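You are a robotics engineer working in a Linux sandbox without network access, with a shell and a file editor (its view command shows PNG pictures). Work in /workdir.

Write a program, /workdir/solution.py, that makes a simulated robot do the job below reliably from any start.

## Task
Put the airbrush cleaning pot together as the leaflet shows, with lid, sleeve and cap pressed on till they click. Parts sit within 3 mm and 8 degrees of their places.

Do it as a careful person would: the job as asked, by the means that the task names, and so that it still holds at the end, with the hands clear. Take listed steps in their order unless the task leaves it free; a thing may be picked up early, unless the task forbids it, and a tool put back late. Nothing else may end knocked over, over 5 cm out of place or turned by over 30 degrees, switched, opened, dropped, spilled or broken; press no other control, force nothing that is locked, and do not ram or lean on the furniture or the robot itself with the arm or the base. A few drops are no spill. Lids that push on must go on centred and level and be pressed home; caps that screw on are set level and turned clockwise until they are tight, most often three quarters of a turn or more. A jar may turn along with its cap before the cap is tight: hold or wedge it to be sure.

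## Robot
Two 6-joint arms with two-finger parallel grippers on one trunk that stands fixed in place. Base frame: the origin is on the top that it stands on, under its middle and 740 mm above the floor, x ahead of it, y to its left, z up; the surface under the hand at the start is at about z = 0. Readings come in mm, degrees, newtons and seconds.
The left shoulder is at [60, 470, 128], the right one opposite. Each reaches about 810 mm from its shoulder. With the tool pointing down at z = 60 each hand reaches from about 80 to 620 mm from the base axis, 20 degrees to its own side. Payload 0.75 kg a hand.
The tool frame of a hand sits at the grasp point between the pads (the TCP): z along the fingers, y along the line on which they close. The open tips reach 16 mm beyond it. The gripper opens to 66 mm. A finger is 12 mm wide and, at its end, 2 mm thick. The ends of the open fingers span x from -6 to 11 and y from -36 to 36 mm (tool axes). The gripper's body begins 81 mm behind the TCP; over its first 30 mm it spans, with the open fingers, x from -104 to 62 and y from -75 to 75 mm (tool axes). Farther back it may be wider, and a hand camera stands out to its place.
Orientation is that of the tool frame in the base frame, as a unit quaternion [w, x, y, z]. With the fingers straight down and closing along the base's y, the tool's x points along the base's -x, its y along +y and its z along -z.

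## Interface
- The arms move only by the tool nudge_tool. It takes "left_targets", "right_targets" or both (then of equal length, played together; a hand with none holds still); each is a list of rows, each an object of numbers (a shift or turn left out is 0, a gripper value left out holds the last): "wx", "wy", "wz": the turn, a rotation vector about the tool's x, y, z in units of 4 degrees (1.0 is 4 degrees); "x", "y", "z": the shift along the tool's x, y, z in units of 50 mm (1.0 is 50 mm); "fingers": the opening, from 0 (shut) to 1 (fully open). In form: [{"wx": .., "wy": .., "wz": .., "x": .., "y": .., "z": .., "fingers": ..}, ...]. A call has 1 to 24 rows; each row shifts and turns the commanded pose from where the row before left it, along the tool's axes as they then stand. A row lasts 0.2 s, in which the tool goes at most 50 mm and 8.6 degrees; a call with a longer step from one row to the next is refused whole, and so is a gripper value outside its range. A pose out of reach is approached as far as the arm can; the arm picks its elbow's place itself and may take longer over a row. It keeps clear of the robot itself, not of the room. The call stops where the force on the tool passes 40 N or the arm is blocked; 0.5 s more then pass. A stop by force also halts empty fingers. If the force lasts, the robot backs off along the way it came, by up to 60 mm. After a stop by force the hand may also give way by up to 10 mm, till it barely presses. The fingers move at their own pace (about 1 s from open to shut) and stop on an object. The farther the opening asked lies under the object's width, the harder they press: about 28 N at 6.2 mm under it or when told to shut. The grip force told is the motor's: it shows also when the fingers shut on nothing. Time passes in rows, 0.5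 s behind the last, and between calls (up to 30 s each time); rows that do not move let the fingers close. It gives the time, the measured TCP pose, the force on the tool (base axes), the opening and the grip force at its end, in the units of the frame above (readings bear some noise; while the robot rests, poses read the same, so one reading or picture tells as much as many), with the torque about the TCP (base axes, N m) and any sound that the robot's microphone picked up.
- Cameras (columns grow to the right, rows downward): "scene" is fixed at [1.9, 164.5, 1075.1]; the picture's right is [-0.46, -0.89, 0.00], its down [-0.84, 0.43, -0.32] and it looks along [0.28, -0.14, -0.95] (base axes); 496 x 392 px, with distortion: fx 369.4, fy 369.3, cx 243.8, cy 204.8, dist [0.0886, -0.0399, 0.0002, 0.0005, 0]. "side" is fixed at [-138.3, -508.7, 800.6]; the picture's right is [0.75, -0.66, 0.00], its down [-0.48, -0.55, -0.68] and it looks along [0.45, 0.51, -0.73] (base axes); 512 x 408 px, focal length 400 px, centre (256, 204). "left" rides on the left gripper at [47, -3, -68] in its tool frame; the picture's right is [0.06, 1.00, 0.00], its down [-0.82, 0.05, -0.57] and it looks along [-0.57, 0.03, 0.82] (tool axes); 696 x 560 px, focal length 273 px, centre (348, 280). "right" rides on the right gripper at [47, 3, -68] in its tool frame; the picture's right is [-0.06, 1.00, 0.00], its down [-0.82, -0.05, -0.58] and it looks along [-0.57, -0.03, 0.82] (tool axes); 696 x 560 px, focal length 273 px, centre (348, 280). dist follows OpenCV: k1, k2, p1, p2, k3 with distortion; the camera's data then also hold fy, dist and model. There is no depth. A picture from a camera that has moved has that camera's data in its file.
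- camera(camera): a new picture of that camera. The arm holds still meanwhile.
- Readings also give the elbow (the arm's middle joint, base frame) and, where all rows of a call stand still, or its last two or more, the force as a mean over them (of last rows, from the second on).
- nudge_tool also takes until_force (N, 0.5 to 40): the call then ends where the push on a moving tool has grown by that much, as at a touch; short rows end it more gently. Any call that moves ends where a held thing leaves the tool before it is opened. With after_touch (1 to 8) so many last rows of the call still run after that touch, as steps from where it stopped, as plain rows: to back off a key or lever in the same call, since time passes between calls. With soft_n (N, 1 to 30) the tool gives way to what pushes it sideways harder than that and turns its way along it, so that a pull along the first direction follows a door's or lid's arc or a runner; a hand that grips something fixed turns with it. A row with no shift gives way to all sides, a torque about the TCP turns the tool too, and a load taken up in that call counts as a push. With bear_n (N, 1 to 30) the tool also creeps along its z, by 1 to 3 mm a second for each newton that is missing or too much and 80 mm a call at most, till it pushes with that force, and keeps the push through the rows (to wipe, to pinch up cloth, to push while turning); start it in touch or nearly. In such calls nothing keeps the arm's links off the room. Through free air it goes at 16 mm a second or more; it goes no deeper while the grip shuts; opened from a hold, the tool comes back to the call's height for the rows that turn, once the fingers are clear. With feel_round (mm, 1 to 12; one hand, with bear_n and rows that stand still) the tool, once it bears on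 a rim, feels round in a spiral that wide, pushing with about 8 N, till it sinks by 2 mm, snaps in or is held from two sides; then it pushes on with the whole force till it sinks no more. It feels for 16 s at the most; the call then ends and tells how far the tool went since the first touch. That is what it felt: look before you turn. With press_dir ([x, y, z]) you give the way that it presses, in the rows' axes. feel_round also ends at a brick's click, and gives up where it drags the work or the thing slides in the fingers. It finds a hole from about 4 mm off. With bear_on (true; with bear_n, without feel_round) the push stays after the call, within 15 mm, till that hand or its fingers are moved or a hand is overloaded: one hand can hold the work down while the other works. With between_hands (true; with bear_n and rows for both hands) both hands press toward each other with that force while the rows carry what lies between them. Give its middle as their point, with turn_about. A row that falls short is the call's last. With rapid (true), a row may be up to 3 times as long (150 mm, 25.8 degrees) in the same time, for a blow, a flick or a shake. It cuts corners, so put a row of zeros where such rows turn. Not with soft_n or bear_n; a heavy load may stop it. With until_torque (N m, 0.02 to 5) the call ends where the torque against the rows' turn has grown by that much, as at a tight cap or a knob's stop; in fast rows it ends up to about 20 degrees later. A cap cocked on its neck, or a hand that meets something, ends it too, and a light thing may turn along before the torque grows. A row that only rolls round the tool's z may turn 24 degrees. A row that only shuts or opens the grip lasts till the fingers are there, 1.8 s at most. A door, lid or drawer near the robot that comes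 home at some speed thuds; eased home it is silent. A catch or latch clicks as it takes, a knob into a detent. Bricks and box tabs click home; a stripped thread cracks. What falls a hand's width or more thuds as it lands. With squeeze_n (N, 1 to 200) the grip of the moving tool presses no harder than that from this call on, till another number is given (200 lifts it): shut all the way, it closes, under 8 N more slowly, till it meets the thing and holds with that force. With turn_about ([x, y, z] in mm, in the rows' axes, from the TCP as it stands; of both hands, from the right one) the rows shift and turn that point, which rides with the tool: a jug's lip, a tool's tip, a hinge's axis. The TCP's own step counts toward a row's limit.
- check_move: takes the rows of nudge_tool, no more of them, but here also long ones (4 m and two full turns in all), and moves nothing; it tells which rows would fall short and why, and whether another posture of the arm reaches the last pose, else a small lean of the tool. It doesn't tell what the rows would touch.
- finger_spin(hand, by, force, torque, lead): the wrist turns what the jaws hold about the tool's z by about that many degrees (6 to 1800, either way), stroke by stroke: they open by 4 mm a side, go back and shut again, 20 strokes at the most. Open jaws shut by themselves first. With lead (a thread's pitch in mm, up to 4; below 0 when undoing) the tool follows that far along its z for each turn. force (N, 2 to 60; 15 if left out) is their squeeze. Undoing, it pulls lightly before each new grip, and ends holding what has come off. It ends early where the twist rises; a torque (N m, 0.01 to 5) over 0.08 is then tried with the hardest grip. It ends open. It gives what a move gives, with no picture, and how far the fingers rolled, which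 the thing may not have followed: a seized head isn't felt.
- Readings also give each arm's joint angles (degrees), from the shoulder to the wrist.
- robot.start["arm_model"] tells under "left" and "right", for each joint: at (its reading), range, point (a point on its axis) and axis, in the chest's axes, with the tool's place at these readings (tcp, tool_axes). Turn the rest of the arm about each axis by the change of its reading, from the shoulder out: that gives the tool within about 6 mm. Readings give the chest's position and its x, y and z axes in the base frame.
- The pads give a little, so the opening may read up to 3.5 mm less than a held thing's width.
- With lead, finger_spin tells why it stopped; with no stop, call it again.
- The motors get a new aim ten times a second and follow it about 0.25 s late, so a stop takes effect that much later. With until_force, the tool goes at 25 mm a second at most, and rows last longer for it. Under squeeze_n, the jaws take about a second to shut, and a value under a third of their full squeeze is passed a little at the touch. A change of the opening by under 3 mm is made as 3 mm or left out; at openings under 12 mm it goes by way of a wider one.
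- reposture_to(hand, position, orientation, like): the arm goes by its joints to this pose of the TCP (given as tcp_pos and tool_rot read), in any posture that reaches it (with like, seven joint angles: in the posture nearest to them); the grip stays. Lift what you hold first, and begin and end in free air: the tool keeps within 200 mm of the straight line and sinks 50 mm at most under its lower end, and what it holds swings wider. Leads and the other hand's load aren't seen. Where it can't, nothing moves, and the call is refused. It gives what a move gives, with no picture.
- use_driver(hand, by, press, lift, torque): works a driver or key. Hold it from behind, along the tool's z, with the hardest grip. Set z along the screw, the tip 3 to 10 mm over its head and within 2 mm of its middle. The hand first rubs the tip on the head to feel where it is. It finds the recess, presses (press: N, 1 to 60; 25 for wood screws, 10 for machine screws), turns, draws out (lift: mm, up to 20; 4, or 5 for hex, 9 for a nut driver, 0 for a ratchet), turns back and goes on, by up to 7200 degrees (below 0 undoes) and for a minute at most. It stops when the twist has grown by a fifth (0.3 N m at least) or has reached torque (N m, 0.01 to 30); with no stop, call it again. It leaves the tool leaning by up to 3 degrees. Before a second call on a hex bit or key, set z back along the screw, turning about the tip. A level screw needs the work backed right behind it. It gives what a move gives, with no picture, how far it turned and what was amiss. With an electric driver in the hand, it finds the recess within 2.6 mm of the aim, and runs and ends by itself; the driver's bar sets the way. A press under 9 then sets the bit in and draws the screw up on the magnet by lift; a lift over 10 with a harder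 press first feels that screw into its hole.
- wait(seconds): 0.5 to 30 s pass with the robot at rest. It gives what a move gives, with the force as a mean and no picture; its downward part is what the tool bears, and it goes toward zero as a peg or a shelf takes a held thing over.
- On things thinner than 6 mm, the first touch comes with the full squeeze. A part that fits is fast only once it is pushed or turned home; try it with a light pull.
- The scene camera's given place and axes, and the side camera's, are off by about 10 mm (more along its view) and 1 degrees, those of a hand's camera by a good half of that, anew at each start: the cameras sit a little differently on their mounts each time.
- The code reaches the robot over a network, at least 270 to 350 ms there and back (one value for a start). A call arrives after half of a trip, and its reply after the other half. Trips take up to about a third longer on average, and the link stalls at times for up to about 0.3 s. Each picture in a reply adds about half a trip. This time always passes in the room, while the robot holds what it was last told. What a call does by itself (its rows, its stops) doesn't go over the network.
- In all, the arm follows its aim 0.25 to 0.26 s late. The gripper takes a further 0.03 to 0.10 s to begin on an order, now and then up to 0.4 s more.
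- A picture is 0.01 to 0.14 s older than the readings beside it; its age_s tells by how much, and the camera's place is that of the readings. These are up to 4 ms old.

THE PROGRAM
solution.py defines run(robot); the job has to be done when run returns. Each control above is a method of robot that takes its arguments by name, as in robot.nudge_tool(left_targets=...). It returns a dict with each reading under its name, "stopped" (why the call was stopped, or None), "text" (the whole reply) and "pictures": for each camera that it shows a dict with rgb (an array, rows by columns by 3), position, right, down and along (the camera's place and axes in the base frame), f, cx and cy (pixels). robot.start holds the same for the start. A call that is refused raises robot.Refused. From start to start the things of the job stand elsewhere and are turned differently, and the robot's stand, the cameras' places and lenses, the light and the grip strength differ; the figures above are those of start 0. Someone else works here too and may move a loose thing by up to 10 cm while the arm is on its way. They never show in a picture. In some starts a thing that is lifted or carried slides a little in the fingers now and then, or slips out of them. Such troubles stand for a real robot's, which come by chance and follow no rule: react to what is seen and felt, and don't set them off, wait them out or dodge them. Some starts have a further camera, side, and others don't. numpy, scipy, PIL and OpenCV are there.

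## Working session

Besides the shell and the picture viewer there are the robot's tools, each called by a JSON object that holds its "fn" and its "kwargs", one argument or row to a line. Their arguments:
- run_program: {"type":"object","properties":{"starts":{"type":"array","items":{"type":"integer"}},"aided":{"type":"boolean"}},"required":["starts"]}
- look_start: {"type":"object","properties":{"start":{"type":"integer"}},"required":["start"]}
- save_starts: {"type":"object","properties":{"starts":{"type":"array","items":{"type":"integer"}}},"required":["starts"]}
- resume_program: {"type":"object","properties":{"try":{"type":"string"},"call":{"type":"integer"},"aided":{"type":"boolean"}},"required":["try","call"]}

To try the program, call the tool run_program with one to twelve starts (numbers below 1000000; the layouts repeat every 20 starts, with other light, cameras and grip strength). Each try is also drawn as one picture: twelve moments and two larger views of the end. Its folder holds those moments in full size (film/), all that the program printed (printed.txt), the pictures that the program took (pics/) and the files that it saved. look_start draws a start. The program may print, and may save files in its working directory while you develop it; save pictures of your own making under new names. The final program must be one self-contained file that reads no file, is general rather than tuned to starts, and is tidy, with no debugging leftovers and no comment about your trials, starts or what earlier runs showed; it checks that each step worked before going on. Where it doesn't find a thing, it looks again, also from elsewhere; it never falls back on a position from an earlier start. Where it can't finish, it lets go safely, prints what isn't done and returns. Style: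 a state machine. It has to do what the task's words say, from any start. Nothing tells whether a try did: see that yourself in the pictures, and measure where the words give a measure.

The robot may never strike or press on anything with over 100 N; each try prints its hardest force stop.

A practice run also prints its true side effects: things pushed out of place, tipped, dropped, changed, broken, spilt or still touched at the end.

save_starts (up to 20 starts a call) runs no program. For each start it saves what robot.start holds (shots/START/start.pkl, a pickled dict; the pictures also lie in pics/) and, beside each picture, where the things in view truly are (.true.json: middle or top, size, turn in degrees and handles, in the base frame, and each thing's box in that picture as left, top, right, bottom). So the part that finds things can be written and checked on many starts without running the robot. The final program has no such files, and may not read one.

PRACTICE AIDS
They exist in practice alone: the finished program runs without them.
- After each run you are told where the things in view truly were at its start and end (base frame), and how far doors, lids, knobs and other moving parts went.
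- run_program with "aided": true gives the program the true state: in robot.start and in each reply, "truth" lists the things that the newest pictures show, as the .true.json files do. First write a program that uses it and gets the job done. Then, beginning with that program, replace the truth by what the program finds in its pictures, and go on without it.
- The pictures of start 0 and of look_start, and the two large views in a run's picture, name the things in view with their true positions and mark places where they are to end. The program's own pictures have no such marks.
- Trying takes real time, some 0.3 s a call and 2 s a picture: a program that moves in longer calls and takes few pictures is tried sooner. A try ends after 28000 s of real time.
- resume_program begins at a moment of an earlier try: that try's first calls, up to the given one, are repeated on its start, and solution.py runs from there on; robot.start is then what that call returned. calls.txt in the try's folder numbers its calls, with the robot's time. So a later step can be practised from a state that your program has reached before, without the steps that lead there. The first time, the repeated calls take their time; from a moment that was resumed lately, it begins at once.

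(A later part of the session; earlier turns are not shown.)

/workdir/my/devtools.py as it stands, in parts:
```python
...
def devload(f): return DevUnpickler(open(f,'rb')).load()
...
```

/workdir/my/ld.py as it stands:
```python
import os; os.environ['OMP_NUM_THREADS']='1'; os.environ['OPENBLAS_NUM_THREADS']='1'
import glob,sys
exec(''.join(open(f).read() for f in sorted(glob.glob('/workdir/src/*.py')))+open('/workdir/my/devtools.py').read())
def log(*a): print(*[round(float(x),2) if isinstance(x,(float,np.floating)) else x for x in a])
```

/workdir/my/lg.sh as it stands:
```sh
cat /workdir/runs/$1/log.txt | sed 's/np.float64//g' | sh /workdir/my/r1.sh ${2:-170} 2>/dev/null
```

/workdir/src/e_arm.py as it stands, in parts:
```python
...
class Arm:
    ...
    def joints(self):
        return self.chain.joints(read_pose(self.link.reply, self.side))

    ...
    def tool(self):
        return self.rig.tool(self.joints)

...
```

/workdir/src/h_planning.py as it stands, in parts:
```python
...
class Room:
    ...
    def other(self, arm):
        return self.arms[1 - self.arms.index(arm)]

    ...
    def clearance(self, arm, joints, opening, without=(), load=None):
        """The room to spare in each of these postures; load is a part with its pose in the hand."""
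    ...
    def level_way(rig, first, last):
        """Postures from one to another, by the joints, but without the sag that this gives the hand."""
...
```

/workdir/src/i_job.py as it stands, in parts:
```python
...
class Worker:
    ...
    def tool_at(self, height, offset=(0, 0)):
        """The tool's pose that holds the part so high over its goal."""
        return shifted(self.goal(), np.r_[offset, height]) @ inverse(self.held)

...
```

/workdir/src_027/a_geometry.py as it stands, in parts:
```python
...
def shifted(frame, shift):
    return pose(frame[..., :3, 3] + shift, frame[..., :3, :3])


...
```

{"fn": "run_program", "kwargs": {
  "starts": [4,11,15,16,17,18,19],
  "aided": true
}}

```text
start 4: the program ran to its end; ended at 700 s after 446 calls; force stops 0; side effects: none; picture: runs/029_start4/film.png
truly, at the start (base frame, mm): glass jar middle [250.0, -8.0, 57.0], turned -129.0 degrees; forked rest middle [200.0, 289.0, 18.0], turned -164.0 degrees; felt filter middle [303.0, -166.0, 22.0], turned 126.0 degrees; pot lid middle [214.0, 155.0, 26.0], turned 15.0 degrees; rubber inlet sleeve middle [175.0, -136.0, 21.0], turned 155.0 degrees; filter cap middle [348.0, -108.0, 24.0], turned 179.0 degrees; work board middle [251.0, 29.0, 12.0], turned -89.0 degrees; cleaning pot leaflet middle [529.0, -22.0, 133.0], turned -90.0 degrees
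truly, at the end (base frame, mm): glass jar middle [254.0, -6.0, 57.0], turned -131.0 degrees; forked rest middle [257.0, 26.0, 142.0], turned -95.0 degrees; felt filter middle [255.0, -5.0, 116.0], turned 161.0 degrees; pot lid middle [254.0, -6.0, 106.0], turned -95.0 degrees; rubber inlet sleeve middle [251.0, -37.0, 111.0], turned -146.0 degrees; filter cap middle [254.0, -6.0, 118.0], turned -150.0 degrees; display stand box middle [322.0, 674.0, 8.0], turned -92.0 degrees
the lid is in its place
the sleeve is in its place
the rest is in its place
the felt is in its place
the cap is in its place
the pot is put together

start 11: the program ran to its end; ended at 648 s after 422 calls; force stops 0; side effects: none; picture: runs/029_start11/film.png
truly, at the start (base frame, mm): glass jar middle [211.0, 4.0, 57.0], turned -23.0 degrees; forked rest middle [220.0, 294.0, 18.0], turned -164.0 degrees; felt filter middle [369.0, -68.0, 22.0], turned -13.0 degrees; pot lid middle [255.0, 181.0, 26.0], turned -105.0 degrees; rubber inlet sleeve middle [265.0, -234.0, 21.0], turned -168.0 degrees; filter cap middle [205.0, -147.0, 24.0], turned 38.0 degrees; cleaning pot leaflet middle [528.0, -12.0, 133.0], turned -90.0 degrees; work board middle [264.0, 34.0, 12.0], turned -90.0 degrees
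truly, at the end (base frame, mm): glass jar middle [210.0, 4.0, 57.0], turned -18.0 degrees; forked rest middle [208.0, 36.0, 142.0], turned -87.0 degrees; felt filter middle [210.0, 4.0, 116.0], turned -42.0 degrees; pot lid middle [210.0, 4.0, 106.0], turned -87.0 degrees; rubber inlet sleeve middle [212.0, -27.0, 111.0], turned -125.0 degrees; filter cap middle [210.0, 4.0, 118.0], turned 69.0 degrees
carry: the left arm was stopped: stopped in row 5 (left hand): the held thing left the tool; the commanded pose is now the measured one
the lid is in its place
the sleeve is in its place
the rest is in its place
the felt is in its place
the cap is in its place
the pot is put together

start 15: the program ran to its end; ended at 894 s after 606 calls; force stops 0; side effects: none; picture: runs/029_start15/film.png
truly, at the start (base frame, mm): glass jar middle [395.0, -96.0, 57.0], turned -102.0 degrees; forked rest middle [252.0, 236.0, 18.0], turned -166.0 degrees; felt filter middle [260.0, -39.0, 22.0], turned -89.0 degrees; pot lid middle [310.0, 118.0, 26.0], turned 77.0 degrees; rubber inlet sleeve middle [224.0, -29.0, 21.0], turned -69.0 degrees; filter cap middle [312.0, -224.0, 24.0], turned 164.0 degrees; work board middle [298.0, -25.0, 12.0], turned -90.0 degrees; cleaning pot leaflet middle [570.0, -104.0, 133.0], turned -92.0 degrees
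truly, at the end (base frame, mm): glass jar middle [398.0, -97.0, 57.0], turned -106.0 degrees; forked rest middle [399.0, -65.0, 142.0], turned -93.0 degrees; felt filter middle [398.0, -97.0, 116.0], turned -78.0 degrees; pot lid middle [398.0, -97.0, 106.0], turned -93.0 degrees; rubber inlet sleeve middle [396.0, -129.0, 111.0], turned -150.0 degrees; filter cap middle [398.0, -97.0, 118.0], turned -170.0 degrees
pick: the left arm was stopped: stopped in row 6 (left hand): the held thing left the tool; the commanded pose is now the measured one
the lid is in its place
the sleeve is in its place
the rest is in its place
the felt is in its place
the cap is in its place
the pot is put together

start 16: the program ran to its end; ended at 626 s after 402 calls; force stops 0; side effects: none; picture: runs/029_start16/film.png
truly, at the start (base frame, mm): glass jar middle [340.0, -9.0, 57.0], turned 4.0 degrees; forked rest middle [221.0, 280.0, 18.0], turned -166.0 degrees; felt filter middle [201.0, -89.0, 22.0], turned -142.0 degrees; pot lid middle [309.0, 171.0, 26.0], turned -101.0 degrees; rubber inlet sleeve middle [211.0, -261.0, 21.0], turned 177.0 degrees; filter cap middle [304.0, -184.0, 24.0], turned -171.0 degrees; display stand box middle [322.0, 674.0, 8.0], turned -92.0 degrees
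truly, at the end (base frame, mm): glass jar middle [341.0, -10.0, 57.0], turned 5.0 degrees; forked rest middle [340.0, 22.0, 142.0], turned -89.0 degrees; felt filter middle [341.0, -10.0, 116.0], turned -136.0 degrees; pot lid middle [341.0, -10.0, 106.0], turned -89.0 degrees; rubber inlet sleeve middle [341.0, -42.0, 111.0], turned -159.0 degrees; filter cap middle [341.0, -10.0, 118.0], turned -145.0 degrees; display stand box middle [322.0, 674.0, 8.0], turned -92.0 degrees
the lid is in its place
the sleeve is in its place
the rest is in its place
the felt is in its place
the cap is in its place
the pot is put together

start 17: the program ran to its end; ended at 720 s after 480 calls; force stops 0; side effects: none; picture: runs/029_start17/film.png
truly, at the start (base frame, mm): glass jar middle [443.0, -53.0, 57.0], turned 20.0 degrees; forked rest middle [292.0, 282.0, 18.0], turned -166.0 degrees; felt filter middle [424.0, -164.0, 22.0], turned 28.0 degrees; pot lid middle [351.0, 178.0, 26.0], turned -26.0 degrees; rubber inlet sleeve middle [368.0, -252.0, 21.0], turned 129.0 degrees; filter cap middle [338.0, -80.0, 24.0], turned -80.0 degrees; work board middle [339.0, 22.0, 12.0], turned -90.0 degrees; cleaning pot leaflet middle [620.0, 10.0, 133.0], turned -89.0 degrees
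truly, at the end (base frame, mm): glass jar middle [389.0, 10.0, 57.0], turned 23.0 degrees; forked rest middle [387.0, 42.0, 142.0], turned -88.0 degrees; felt filter middle [388.0, 10.0, 116.0], turned 41.0 degrees; pot lid middle [389.0, 10.0, 106.0], turned -86.0 degrees; rubber inlet sleeve middle [391.0, -21.0, 111.0], turned -157.0 degrees; filter cap middle [389.0, 10.0, 118.0], turned -75.0 degrees
the lid is in its place
the sleeve is in its place
the rest is in its place
the felt is in its place
the cap is in its place
the pot is put together

start 18: the program ran to its end; ended at 662 s after 434 calls; force stops 0; side effects: none; picture: runs/029_start18/film.png
truly, at the start (base frame, mm): glass jar middle [433.0, -36.0, 57.0], turned 158.0 degrees; forked rest middle [316.0, 275.0, 18.0], turned -169.0 degrees; felt filter middle [408.0, -185.0, 22.0], turned -171.0 degrees; pot lid middle [356.0, 131.0, 26.0], turned -16.0 degrees; rubber inlet sleeve middle [272.0, -114.0, 26.0], turned -93.0 degrees; filter cap middle [322.0, -129.0, 24.0], turned 78.0 degrees; work board middle [348.0, 13.0, 12.0], turned -93.0 degrees; cleaning pot leaflet middle [627.0, -12.0, 133.0], turned -90.0 degrees
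truly, at the end (base frame, mm): glass jar middle [432.0, -37.0, 57.0], turned 158.0 degrees; forked rest middle [435.0, -5.0, 142.0], turned -95.0 degrees; felt filter middle [432.0, -37.0, 116.0], turned 177.0 degrees; pot lid middle [432.0, -37.0, 106.0], turned -95.0 degrees; rubber inlet sleeve middle [429.0, -69.0, 111.0], turned -97.0 degrees; filter cap middle [432.0, -37.0, 118.0], turned 85.0 degrees
the lid is in its place
the sleeve is in its place
the rest is in its place
the felt is in its place
the cap is in its place
the pot is put together

start 19: the program ran to its end; ended at 768 s after 509 calls; force stops 0; side effects: none; picture: runs/029_start19/film.png
truly, at the start (base frame, mm): glass jar middle [335.0, -190.0, 57.0], turned 130.0 degrees; forked rest middle [199.0, 252.0, 18.0], turned -166.0 degrees; felt filter middle [330.0, 9.0, 22.0], turned 152.0 degrees; pot lid middle [291.0, 130.0, 26.0], turned 41.0 degrees; rubber inlet sleeve middle [169.0, -317.0, 21.0], turned 151.0 degrees; filter cap middle [228.0, -25.0, 24.0], turned 40.0 degrees; display stand box middle [322.0, 674.0, 8.0], turned -92.0 degrees
truly, at the end (base frame, mm): glass jar middle [337.0, -190.0, 57.0], turned 132.0 degrees; forked rest middle [334.0, -158.0, 142.0], turned -87.0 degrees; felt filter middle [337.0, -189.0, 116.0], turned 161.0 degrees; pot lid middle [337.0, -190.0, 106.0], turned -86.0 degrees; rubber inlet sleeve middle [339.0, -221.0, 111.0], turned -166.0 degrees; filter cap middle [337.0, -190.0, 118.0], turned 63.0 degrees; display stand box middle [322.0, 674.0, 8.0], turned -92.0 degrees
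the lid is in its place
the sleeve is in its place
carry: the left arm has no free way
carry: the left arm has no free way
carry: the left arm has no free way
carry: the left arm has no free way
carry: the left arm has no free way
carry: the left arm has no free way
carry: the left arm has no free way
carry: the left arm has no free way
carry: the left arm has no free way
the rest is in its place
the felt is in its place
the cap is in its place
the pot is put together
```

```bash
cd /workdir; f(){ sed 's/np.float64//g' runs/$1/log.txt | grep -v "   push" | cut -c1-210; }; echo 11; f 029_start11 | grep -B8 -A22 "^TROUBLE"; echo 15;  f 029_start15 | grep -B8 -A26 "^TROUBLE"; echo 19; f 029_start19 | grep -B8 -A5 "^TROUBLE" | head -70
```

```text
11
   0 spot jar 1.0 0.47 0.68 0.42
plan lid left 1.51 False lean  0 bend104 q4   -1 q5  57 q6   17 | lean  0 bend 58 q4   -1 q5  84 q6  -14 |
   1 spot lid 0.97 0.98 0.34 0.08
== pick lid call 42 t 93.0
grip [-0.56  0.97  0.05] 30.9 25.7 [ 4.8 -7.3 -0.8]
   2 held lid [(0.95)] [ 0.51  0.3   0.21 -0.   -0.02  0.09] 30.9 25.9
== carry lid call 52 t 105.5
      call 53 {} stopped in row 5 (left hand): the held thing left the tool; the commanded pose is now the measured one []
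TROUBLE Trouble('the left arm was stopped: stopped in row 5 (left hand): the held thing left the tool; the commanded pose is now the measured one') 
== recover lid call 53 t 108.5
== find lid call 54 t 110.3
     search lid [260.88 179.67  12.  ] [261.19 177.46  12.28] 74 1 0.77 0.92
     search lid [260.88 179.67  12.  ] [261.2  177.45  12.35] -106 1 0.98 0.98
     search lid [260.88 179.67  12.  ] [261.2  177.45  12.35] -106 1 0.98 0.98
== approach lid call 59 t 116.3
   3 spot jar 1.0 0.47 0.33 0.18
plan lid left 1.56 False lean  0 bend104 q4   -1 q5  57 q6   48 | lean  0 bend 58 q4   -1 q5  84 q6   16 |
   4 spot lid 0.95 0.98 0.42 0.29
== pick lid call 64 t 125.3
grip [0.12 0.32 0.45] 30.9 25.9 [ 2.2 -0.8  8.3]
   5 held lid [(0.96)] [ 0.98  0.12  0.09  0.3  -0.4  -0.27] 30.9 25.6
== carry lid call 73 t 137.1
   6 held lid [(0.94)] [ 0.98  0.12  0.1   0.29 -0.39 -0.26] 30.9 26.5
== aim lid call 75 t 142.5
watch lean 50 bend114 q4   48 q5  38 q6  -66 | 228.77
== insert lid call 78 t 151.1
   7 held lid [(0.95)] [ 0.99  0.13  0.11  0.29 -0.39 -0.26] 30.9 25.9
   8 side lid 0.99 [ 0.01 -0.28  0.06 -0.03 -0.09 -0.08]
   9 jar jar 0.92 [ 0.05  1.74  1.32  0.02 -0.1   0.  ]
peck (0, 0) 15 [ 0.06  0.13 10.84] [ 0.4  -0.03 10.05] [0.21 0.27 8.85] end [-0.07 -0.8   6.8   0.1  -0.11 -0.16] [ 0.9 -4.2  1.5]
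pushed [-0.9  -0.9   3.88 -0.06 -0.11 -0.  ] [ 3.2 -9.6  5.4]
15
     search jar [386.81 -92.08  12.  ] [391.68 -93.53  12.55] 0 1 0.67 0.82
== approach lid call 49 t 106.8
   1 spot jar 0.96 0.14 0.59 0.15
plan lid left 6.13 False lean 42 bend 56 q4   22 q5 102 q6 -146 | lean 42 bend 48 q4  -35 q5  49 q6   51 |
   2 spot lid 0.94 0.92 0.24 0.03
== pick lid call 56 t 124.9
grip [-0.18 -0.25 -0.37] 31.1 25.8 [  5.  -12.2   8.3]
      call 61 {} stopped in row 6 (left hand): the held thing left the tool; the commanded pose is now the measured one []
TROUBLE Trouble('the left arm was stopped: stopped in row 6 (left hand): the held thing left the tool; the commanded pose is now the measured one') 
== recover lid call 61 t 133.4
== find lid call 62 t 135.2
     search lid [306.66 121.04  12.  ] [308.07 122.82  11.86] 78 1 0.95 0.99
     search lid [306.66 121.04  12.  ] [308.06 122.81  11.93] -97 1 0.77 0.92
     search lid [306.66 121.04  12.  ] [308.07 122.82  11.86] 78 1 0.95 0.98
== approach lid call 67 t 145.7
   3 spot jar 0.96 0.72 0.25 0.11
plan lid right 6.89 False lean 35 bend 44 q4   30 q5  55 q6  -60 | lean 35 bend 39 q4  -32 q5 103 q6  120 |
   4 spot lid 0.94 0.69 0.74 0.13
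== pick lid call 73 t 160.7
grip [ 0.38 -0.44  0.16] 31.1 25.8 [ -8.1 -13.4   0.8]
   5 held lid [(0.94)] [-0.13 -0.11  0.1   0.07 -0.02 -0.01] 31.1 26.3
== carry lid call 85 t 176.1
   6 held lid [(0.97)] [-0.14 -0.12  0.13  0.03 -0.03 -0.05] 31.1 25.9
== aim lid call 89 t 193.2
watch lean 50 bend 74 q4  -49 q5  64 q6   68 | 340.69
== insert lid call 92 t 201.1
   7 held lid [(0.96)] [-0.14 -0.09  0.11  0.03 -0.02 -0.01] 31.1 26.1
   8 side lid 0.92 [ 1.15  0.26 -0.71 -0.1   0.05  0.04]
   9 jar jar 0.91 [-0.4  -3.14  1.14 -0.    0.03  0.  ]
peck (0, 0) 13 [-0.45  1.32 11.6 ] [-0.87 -0.15  9.22] [-0.89 -0.44  9.21] end [ 0.39  0.5   8.77  0.2   0.21 -0.05] [ 6.7 14.1  0.6]
pushed [-0.38 -2.92  9.2  -0.45  0.63 -0.55] [-3.  -5.8 -7.4]
== insert lid call 114 t 226.0
   10 held lid [(0.97)] [ 0.04  0.11  0.17  0.65 -0.51 -0.05] 31.1 25.9
   11 side lid 0.91 [ 0.63  0.24 -0.96 -0.17  0.07 -0.05]
   12 jar jar 0.92 [ 0.15  0.37  0.64 -0.01  0.07  0.  ]
19
== find sleeve call 228 t 363.3
== approach rest call 228 t 363.3
plan rest left 6.51 False lean 42 bend129 q4   48 q5  58 q6   42 | lean 48 bend 46 q4  -30 q5  40 q6   43 |
   24 spot rest 0.76 0.99 1.11 0.28
== pick rest call 233 t 375.8
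grip [-0.41  0.81 -0.36] 10.9 28.9 [ 0.2 -2.6  5.9]
   25 held rest [(0.86)] [-0.31 -0.1   1.84 -0.12  0.85  0.  ] 10.9 28.6
== carry rest call 242 t 387.3
TROUBLE Trouble('the left arm has no free way') 
== recover rest call 242 t 387.3
== find rest call 244 t 391.7
== carry rest call 244 t 391.7
TROUBLE Trouble('the left arm has no free way') 
== recover rest call 244 t 391.7
== find rest call 246 t 395.7
== carry rest call 246 t 395.7
TROUBLE Trouble('the left arm has no free way') 
== recover rest call 246 t 395.7
== find rest call 248 t 399.6
== carry rest call 248 t 399.6
TROUBLE Trouble('the left arm has no free way') 
== recover rest call 248 t 399.6
== find rest call 250 t 403.4
== carry rest call 250 t 403.4
TROUBLE Trouble('the left arm has no free way') 
== recover rest call 250 t 403.4
== find rest call 252 t 407.3
== carry rest call 252 t 407.3
TROUBLE Trouble('the left arm has no free way') 
== recover rest call 252 t 407.3
== find rest call 254 t 411.1
== carry rest call 254 t 411.1
TROUBLE Trouble('the left arm has no free way') 
== recover rest call 254 t 411.1
== find rest call 256 t 415.0
== carry rest call 256 t 415.0
TROUBLE Trouble('the left arm has no free way') 
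== recover rest call 256 t 415.0
== find rest call 258 t 418.8
== carry rest call 258 t 418.8
TROUBLE Trouble('the left arm has no free way') 
== recover rest call 258 t 418.8
== find rest call 260 t 422.7
== carry rest call 260 t 422.7
   26 held rest [(0.92)] [ 0.18 -0.09  1.5  -0.04 -0.2  -0.03] 10.9 29.0
   27 lid lid [(0.97)] [ 0.09 -0.16  0.2   0.1  -0.   -0.06]
```

```bash
cd /workdir; for r in runs/029_*; do echo $r $(grep "^== insert" $r/log.txt | awk '{print $3}' | uniq -c | tr -s ' \n' ' ') '| press' $(grep "^== press" $r/log.txt | awk '{print $3}' | tr '\n' ' ') '|' $(grep -c JAM $r/log.txt); grep "  call" $r/log.txt | grep -v "heard: snap'\]$" | cut -c1-220; done; python my/pk.py rest '029_*'
```

```text
runs/029_start11 1 lid 1 sleeve 1 rest 1 felt 1 cap | press lid sleeve cap | 0
      call 53 {} stopped in row 5 (left hand): the held thing left the tool; the commanded pose is now the measured one []
runs/029_start15 6 lid 1 sleeve 1 rest 1 felt 1 cap | press lid sleeve cap | 0
      call 61 {} stopped in row 6 (left hand): the held thing left the tool; the commanded pose is now the measured one []
runs/029_start16 2 lid 1 sleeve 1 rest 1 felt 1 cap | press lid sleeve cap | 0
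runs/029_start17 1 lid 1 sleeve 1 rest 1 felt 3 cap | press lid sleeve cap | 0
runs/029_start18 1 lid 2 sleeve 1 rest 1 felt 1 cap | press lid sleeve cap | 0
runs/029_start19 1 lid 1 sleeve 1 rest 1 felt 1 cap | press lid sleeve cap | 0
runs/029_start4 1 lid 1 sleeve 1 rest 1 felt 1 cap | press lid sleeve cap | 0
029_start11 | l -0.2,0.7:0.3*
029_start15 | l -0.6,-0.2:13.6*
029_start16 | l -0.9,1.0:2.2*
029_start17 | l -0.1,0.1:4.4*
029_start18 | l -0.4,-0.0:0.2*
029_start19 | l -0.6,-0.7:13.5*
029_start4 | l -0.0,1.0:13.7*
```

```bash
cd /workdir; f(){ sed 's/np.float64//g' runs/$1/log.txt | grep -v "   push" | cut -c1-210; }; f 029_start15 | sed -n '/== insert lid call 92/,/== release/p' | grep -v "held\|side"; f 029_start17 | sed -n '/== insert cap/,/== release/p'; cat > my/w5.py <<'E'
exec(open('my/lv.py').read())
job,_=devload('runs/029_start19/k242.pkl'); room=job.room; arm=job.plan.arm
target=job.tool_at(40); load=(job.part,job.held); rig=arm.rig; start=arm.tool
print(start[:3,3],target[:3,3],arm.joints,rig.joints(target))
for p,q in room.places.items(): print(p.name,q[:3,3])
print(room.other(arm).tool[:3,3])
for aside, rise in itertools.product((0, 50 * arm.way), (-np.inf, -40, 0, 25, 50, 80, 120)):
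    level = max(start[2, 3], target[2, 3]) + rise
    up, down = (rig.joints(shifted(end, np.linspace(0, (0, aside, max(level - end[2, 3], 0)), 9))) for end in (start, target))
    across = room.level_way(rig, up[-1], down[-1])
    r,c,s=(room.clearance(arm, leg, arm.opening, load=load) for leg in (up, across, down))
    print(aside,rise,r.min().round(),c[::3].round(),s.round())
print(rig.tool(across)[::4,:3,3], room.board.middle)
E
python my/w5.py
```

```text
== insert lid call 92 t 201.1
   9 jar jar 0.91 [-0.4  -3.14  1.14 -0.    0.03  0.  ]
peck (0, 0) 13 [-0.45  1.32 11.6 ] [-0.87 -0.15  9.22] [-0.89 -0.44  9.21] end [ 0.39  0.5   8.77  0.2   0.21 -0.05] [ 6.7 14.1  0.6]
pushed [-0.38 -2.92  9.2  -0.45  0.63 -0.55] [-3.  -5.8 -7.4]
== insert lid call 114 t 226.0
   12 jar jar 0.92 [ 0.15  0.37  0.64 -0.01  0.07  0.  ]
peck (-0.5, 0) 16 [-2.64  1.42 22.54] [-2.74  1.32 22.64] end [ 0.24  0.37 19.62  0.27  0.31 -0.22] [-1.2 -3.1  0.9]
== insert lid call 134 t 246.2
   15 jar jar 0.9 [-0.07  0.41  0.54 -0.01  0.03  0.  ]
peck (-0.5, 0.5) 28 [-0.07  1.08 10.62] [-0.4   1.13 10.13] [-0.44  0.76  8.54] end [-0.91  0.06  7.14  0.76  0.04 -0.24] [ 7.3 16.9 12.9]
pushed [-1.19 -0.26  6.15  0.97  0.4  -0.93] [-4.7 -7.7 -3.6]
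== insert lid call 171 t 286.9
   18 jar jar 0.91 [ 0.02  0.56  0.41 -0.01  0.01 -0.  ]
peck (-0.5, 0) 26 [-0.07  1.7  14.3 ] [-0.08  0.53 10.34] [-0.28  0.23  9.04] end [ 0.1   0.09  7.25  0.25 -0.03  0.03] [3.8 8.9 9.4]
pushed [-0.05  0.09  6.84  0.94  0.31 -0.17] [ 8.  13.5  5. ]
== insert lid call 206 t 325.3
   21 jar jar 0.91 [-0.27  0.73  0.39 -0.01 -0.03 -0.  ]
peck (0, 0.5) 25 [-0.39  0.92 10.7 ] [-0.2   1.01  9.9 ] [-0.19  0.92  9.61] end [-0.38 -0.2   7.02  0.18 -0.   -0.  ] [-3.2 -4.1  5.7]
pushed [-2.47  0.1   7.57  0.55  0.74 -0.35] [ -6.5 -13.7  -5.6]
== insert lid call 240 t 362.6
   24 jar jar 0.9 [ 0.27  0.04  0.39 -0.01 -0.06 -0.  ]
peck (-1, 0) 12 [-1.19  1.48 12.85] [-1.12  0.12  9.98] [-1.53 -0.33  8.3 ] end [ 0.26 -2.    8.78  0.08  0.13 -0.21] [ -6.3 -10.9  -6. ]
pushed [-1.37 -2.2   6.94 -0.32  0.51  0.22] [-1.8 -2.6 -2.8]
lowered [-1.67 -1.3   6.12  0.7   0.77  0.11] [10.1 21.6 10.3]
pushed [-2.52  0.39  5.49  1.52  1.12  0.05] [ 5.3 12.4  2.6]
== release lid call 269 t 394.4
== insert cap call 341 t 546.4
   47 lid lid [(0.92)] [-0.04  0.01  0.28  0.17  0.29  0.03]
   48 side lid 0.89 [ 0.71 -0.05 -0.71  0.04  0.02  0.07]
   49 held cap [(0.88)] [-0.66 -0.17  0.29  0.12 -0.41 -0.16] 37.5 21.0
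   50 held cap [(0.88)] [-0.66 -0.17  0.29  0.12 -0.41 -0.16] 37.5 21.0
peck (0, 0) 13 [ 1.84 -0.65 25.58] [ 1.45 -0.75 24.38] end [ 1.05 -0.19 25.93 -0.07 -0.51 -0.25] [-2.2 -5.   1. ]
== insert cap call 358 t 564.6
   51 lid lid [(0.92)] [ 0.03  0.04  0.15 -0.07  0.08  0.14]
   52 side lid 0.89 [ 0.52 -0.08 -0.49  0.05 -0.02  0.03]
   53 held cap [(0.83)] [-0.62 -0.12  0.27  0.45 -0.41 -0.59] 37.5 21.1
   54 held cap [(0.83)] [-0.62 -0.12  0.27  0.45 -0.41 -0.59] 37.5 21.1
peck (-0.5, 0) 27 [ 0.86  1.37 31.14] [ 0.96  1.47 31.04] end [ 0.77  0.98 14.03 -0.02 -0.43  0.07] [2.4 4.3 3.5]
== insert cap call 389 t 598.2
   55 lid lid [(0.92)] [-0.05  0.07  0.24  0.05 -0.01 -0.2 ]
   56 side lid 0.9 [ 0.71  0.05 -0.66  0.02 -0.01  0.06]
   57 held cap [(0.81)] [-0.75 -0.08  0.37  1.06 -0.1  -1.41] 37.5 21.0
   58 held cap [(0.81)] [-0.75 -0.08  0.37  1.06 -0.1  -1.41] 37.5 21.0
peck (-0.5, 0.5) 27 [-0.36  0.45 12.11] [-0.28  0.82 11.03] [-0.22  0.6  10.73] end [-0.12  0.18  9.92 -0.06 -0.11  0.25] [3.  3.5 3. ]
pushed [-2.22 -0.21  6.92  0.08  0.35  0.19] [ 8.1 11.1  2.9]
lowered [-1.87 -0.27  5.35  0.22  0.14  0.2 ] [7.6 9.2 5. ]
pushed [-4.8   0.06  2.32  0.42  0.95  0.17] [-3.7 -4.3 -4.3]
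lowered [-4.34 -0.23  1.84  0.41  0.7   0.16] [4.8 5.8 3.3]
== release cap call 438 t 651.9
[191.28 252.58  68.1 ] [ 324.38 -149.61  181.7 ] [-89.12  -2.61 138.35  44.76  64.88  48.99] [-60.76  39.76  51.48 -27.59  45.28  39.11]
jar [ 324.57 -188.4    11.91]
felt [322.34   8.2   11.97]
cap [219.82 -24.62  11.73]
lid [ 326.13 -191.06   91.91]
sleeve [ 327.58 -222.53   96.86]
[ 258.21 -411.59  263.9 ]
0 -inf 34.0 [ 34.  38.  40.  23.   4.  -9. -15. -22. -28. -26. -16.  -1.  16.  32.  38.  48.  59.  56.  45.  34.  23.  15.  15.  17.  20.] [20. 20. 20. 20. 20. 20. 20. 20. 20.]
0 -40 34.0 [ 39.  48.  49.  29.  11.  -4. -14. -19. -23. -28. -24. -13.   2.  20.  36.  43.  53.  64.  53.  41.  29.  20.  18.  19.  20.] [20. 20. 20. 20. 20. 20. 20. 20. 20.]
0 0 21.0 [ 21.  32.  43.  32.  14.  -2. -13. -18. -22. -27. -26. -17.  -3.  13.  32.  42.  51.  63.  56.  43.  31.  23.  21.  20.  20.] [20. 20. 20. 20. 20. 20. 20. 20. 20.]
0 25 14.0 [ 14.  25.  37.  32.  14.  -1. -12. -17. -21. -26. -25. -16.  -2.  15.  33.  44.  53.  65.  59.  47.  46.  46.  46.  45.  45.] [20. 23. 26. 29. 32. 36. 39. 42. 45.]
0 50 8.0 [  8.  21.  33.  32.  14.  -1. -12. -16. -20. -25. -23. -14.   0.  17.  36.  46.  55.  67.  78.  71.  71.  71.  71.  69.  56.] [20. 26. 32. 39. 45. 51. 53. 55. 56.]
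0 80 5.0 [  5.  18.  32.  31.  13.  -2. -12. -16. -20. -24. -21. -10.   5.  23.  42.  49.  59.  71.  85. 100. 112. 100.  87.  74.  62.] [20. 30. 40. 50. 54. 56. 58. 60. 62.]
0 120 4.0 [  5.  19.  34.  30.  12.  -3. -12. -15. -20. -23. -18.  -6.  10.  27.  45.  52.  61.  73.  86.  99. 113. 108.  96.  85.  74.] [20. 35. 50. 55. 58. 61. 64. 68. 74.]
50 -inf 34.0 [34. 37. 40. 42. 45. 35. 21. 10.  5. -0. -6. -6.  1. 12. 27. 43. 53. 61. 72. 83. 72. 58. 46. 35. 32.] [20. 20. 20. 20. 20. 20. 20. 26. 32.]
50 -40 -11.0 [-11.  -3.   7.  16.  26.  37.  29.  16.   7.   4.  -1.  -5.  -4.   3.  15.  30.  48.  58.  67.  79.  80.  64.  50.  37.  32.] [20. 20. 20. 20. 20. 20. 20. 26. 32.]
50 0 -28.0 [-28. -18.  -8.   3.  14.  25.  32.  19.   9.   3.   1.  -3.  -4.   0.  11.  25.  43.  57.  66.  78.  83.  66.  51.  38.  32.] [20. 20. 20. 20. 20. 20. 20. 26. 32.]
50 25 -35.0 [-35. -25. -14.  -3.   9.  20.  32.  20.  10.   5.   2.  -2.  -3.   2.  12.  26.  43.  59.  68.  79.  86.  70.  56.  45.  45.] [20. 23. 26. 29. 32. 36. 39. 42. 45.]
50 50 -39.0 [-39. -29. -17.  -6.   6.  18.  30.  21.  11.   6.   3.  -1.  -2.   3.  13.  27.  44.  61.  69.  80.  94. 102.  70.  70.  55.] [20. 26. 32. 39. 45. 51. 53. 54. 55.]
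50 80 -42.0 [-42. -30. -19.  -7.   5.  17.  29.  21.  12.   7.   4.   0.  -1.   5.  15.  29.  46.  64.  72.  82.  96. 106.  92.  77.  61.] [20. 30. 40. 50. 54. 56. 58. 60. 61.]
50 120 -40.0 [-40. -29. -17.  -4.   8.  21.  34.  21.  12.   8.   5.   1.   1.   7.  18.  33.  50.  67.  75.  86.  98. 112.  98.  84.  69.] [20. 35. 50. 55. 58. 61. 64. 67. 69.]
[[191.28 302.58 301.7 ]
 [188.98 278.76 301.6 ]
 [187.4  254.13 301.59]
 [186.67 228.85 301.66]
 [186.91 203.08 301.83]
 [188.22 177.02 302.09]
 [190.7  150.85 302.41]
 [194.43 124.8  302.78]
 [199.46  99.06 303.17]
 [205.84  73.84 303.55]
 [213.6   49.34 303.88]
 [222.75  25.76 304.12]
 [233.3    3.29 304.26]
 [245.23 -17.92 304.26]
 [258.53 -37.68 304.1 ]
 [273.14 -55.86 303.77]
 [289.03 -72.33 303.26]
 [306.14 -86.95 302.57]
 [324.38 -99.61 301.7 ]] [239.56  -7.65  12.  ]
```

```bash
cd /workdir; cat my/tr.py; python my/tr.py runs/029_start15 runs/029_start17 runs/029_start19 runs/029_start18 2>&1 | tail -5
```

```text
"""tr.py RUN... : draws the lowering traces"""
exec(open('my/lv.py').read())
import glob
ims=[]
for run in sys.argv[1:]:
  for f in sorted(glob.glob('runs/%s/t*.pkl'%run),key=lambda f:int(f.split('/t')[-1][:-4])):
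    d=devload(f); T=np.array(d['trace']); im=np.full((260,300,3),255,np.uint8)
    X=lambda i:int(5+i*6); Z=lambda z:int(250-z*7.5); L=lambda v:int(60-v*15)
    cv2.line(im,(0,Z(d['rim'])),(300,Z(d['rim'])),(180,180,180)); cv2.line(im,(0,Z(0)),(300,Z(0)),(180,180,180))
    for v in (-.5,.5): cv2.line(im,(0,L(v)),(300,L(v)),(220,220,180))
    for i in range(len(T)-1):
        cv2.line(im,(X(i),Z(T[i,2])),(X(i+1),Z(T[i+1,2])),(0,0,0)); cv2.circle(im,(X(i+1),Z(T[i+1,2])),2,(0,0,0) if T[i+1,3]>.5 else (255,0,255),-1)
        for k,c in ((0,(255,0,0)),(1,(0,150,0))): cv2.line(im,(X(i),L(T[i,k])),(X(i+1),L(T[i+1,k])),c)
    cv2.putText(im,f[5:-4],(100,12),0,.45,(0,0,255)); im[:,-1]=0; im[-1]=0; ims.append(im)
save('g1',tile(ims,6))
  File "/workdir/my/tr.py", line 15, in <module>
    save('g1',tile(ims,6))
              ~~~~^^^^^^^
  File "<string>", line 12, in tile
ValueError: max() iterable argument is empty
```

```bash
cd /workdir; python my/tr.py 029_start15 029_start17 029_start19 2>&1 | tail -5
```

```text
(no output)
```

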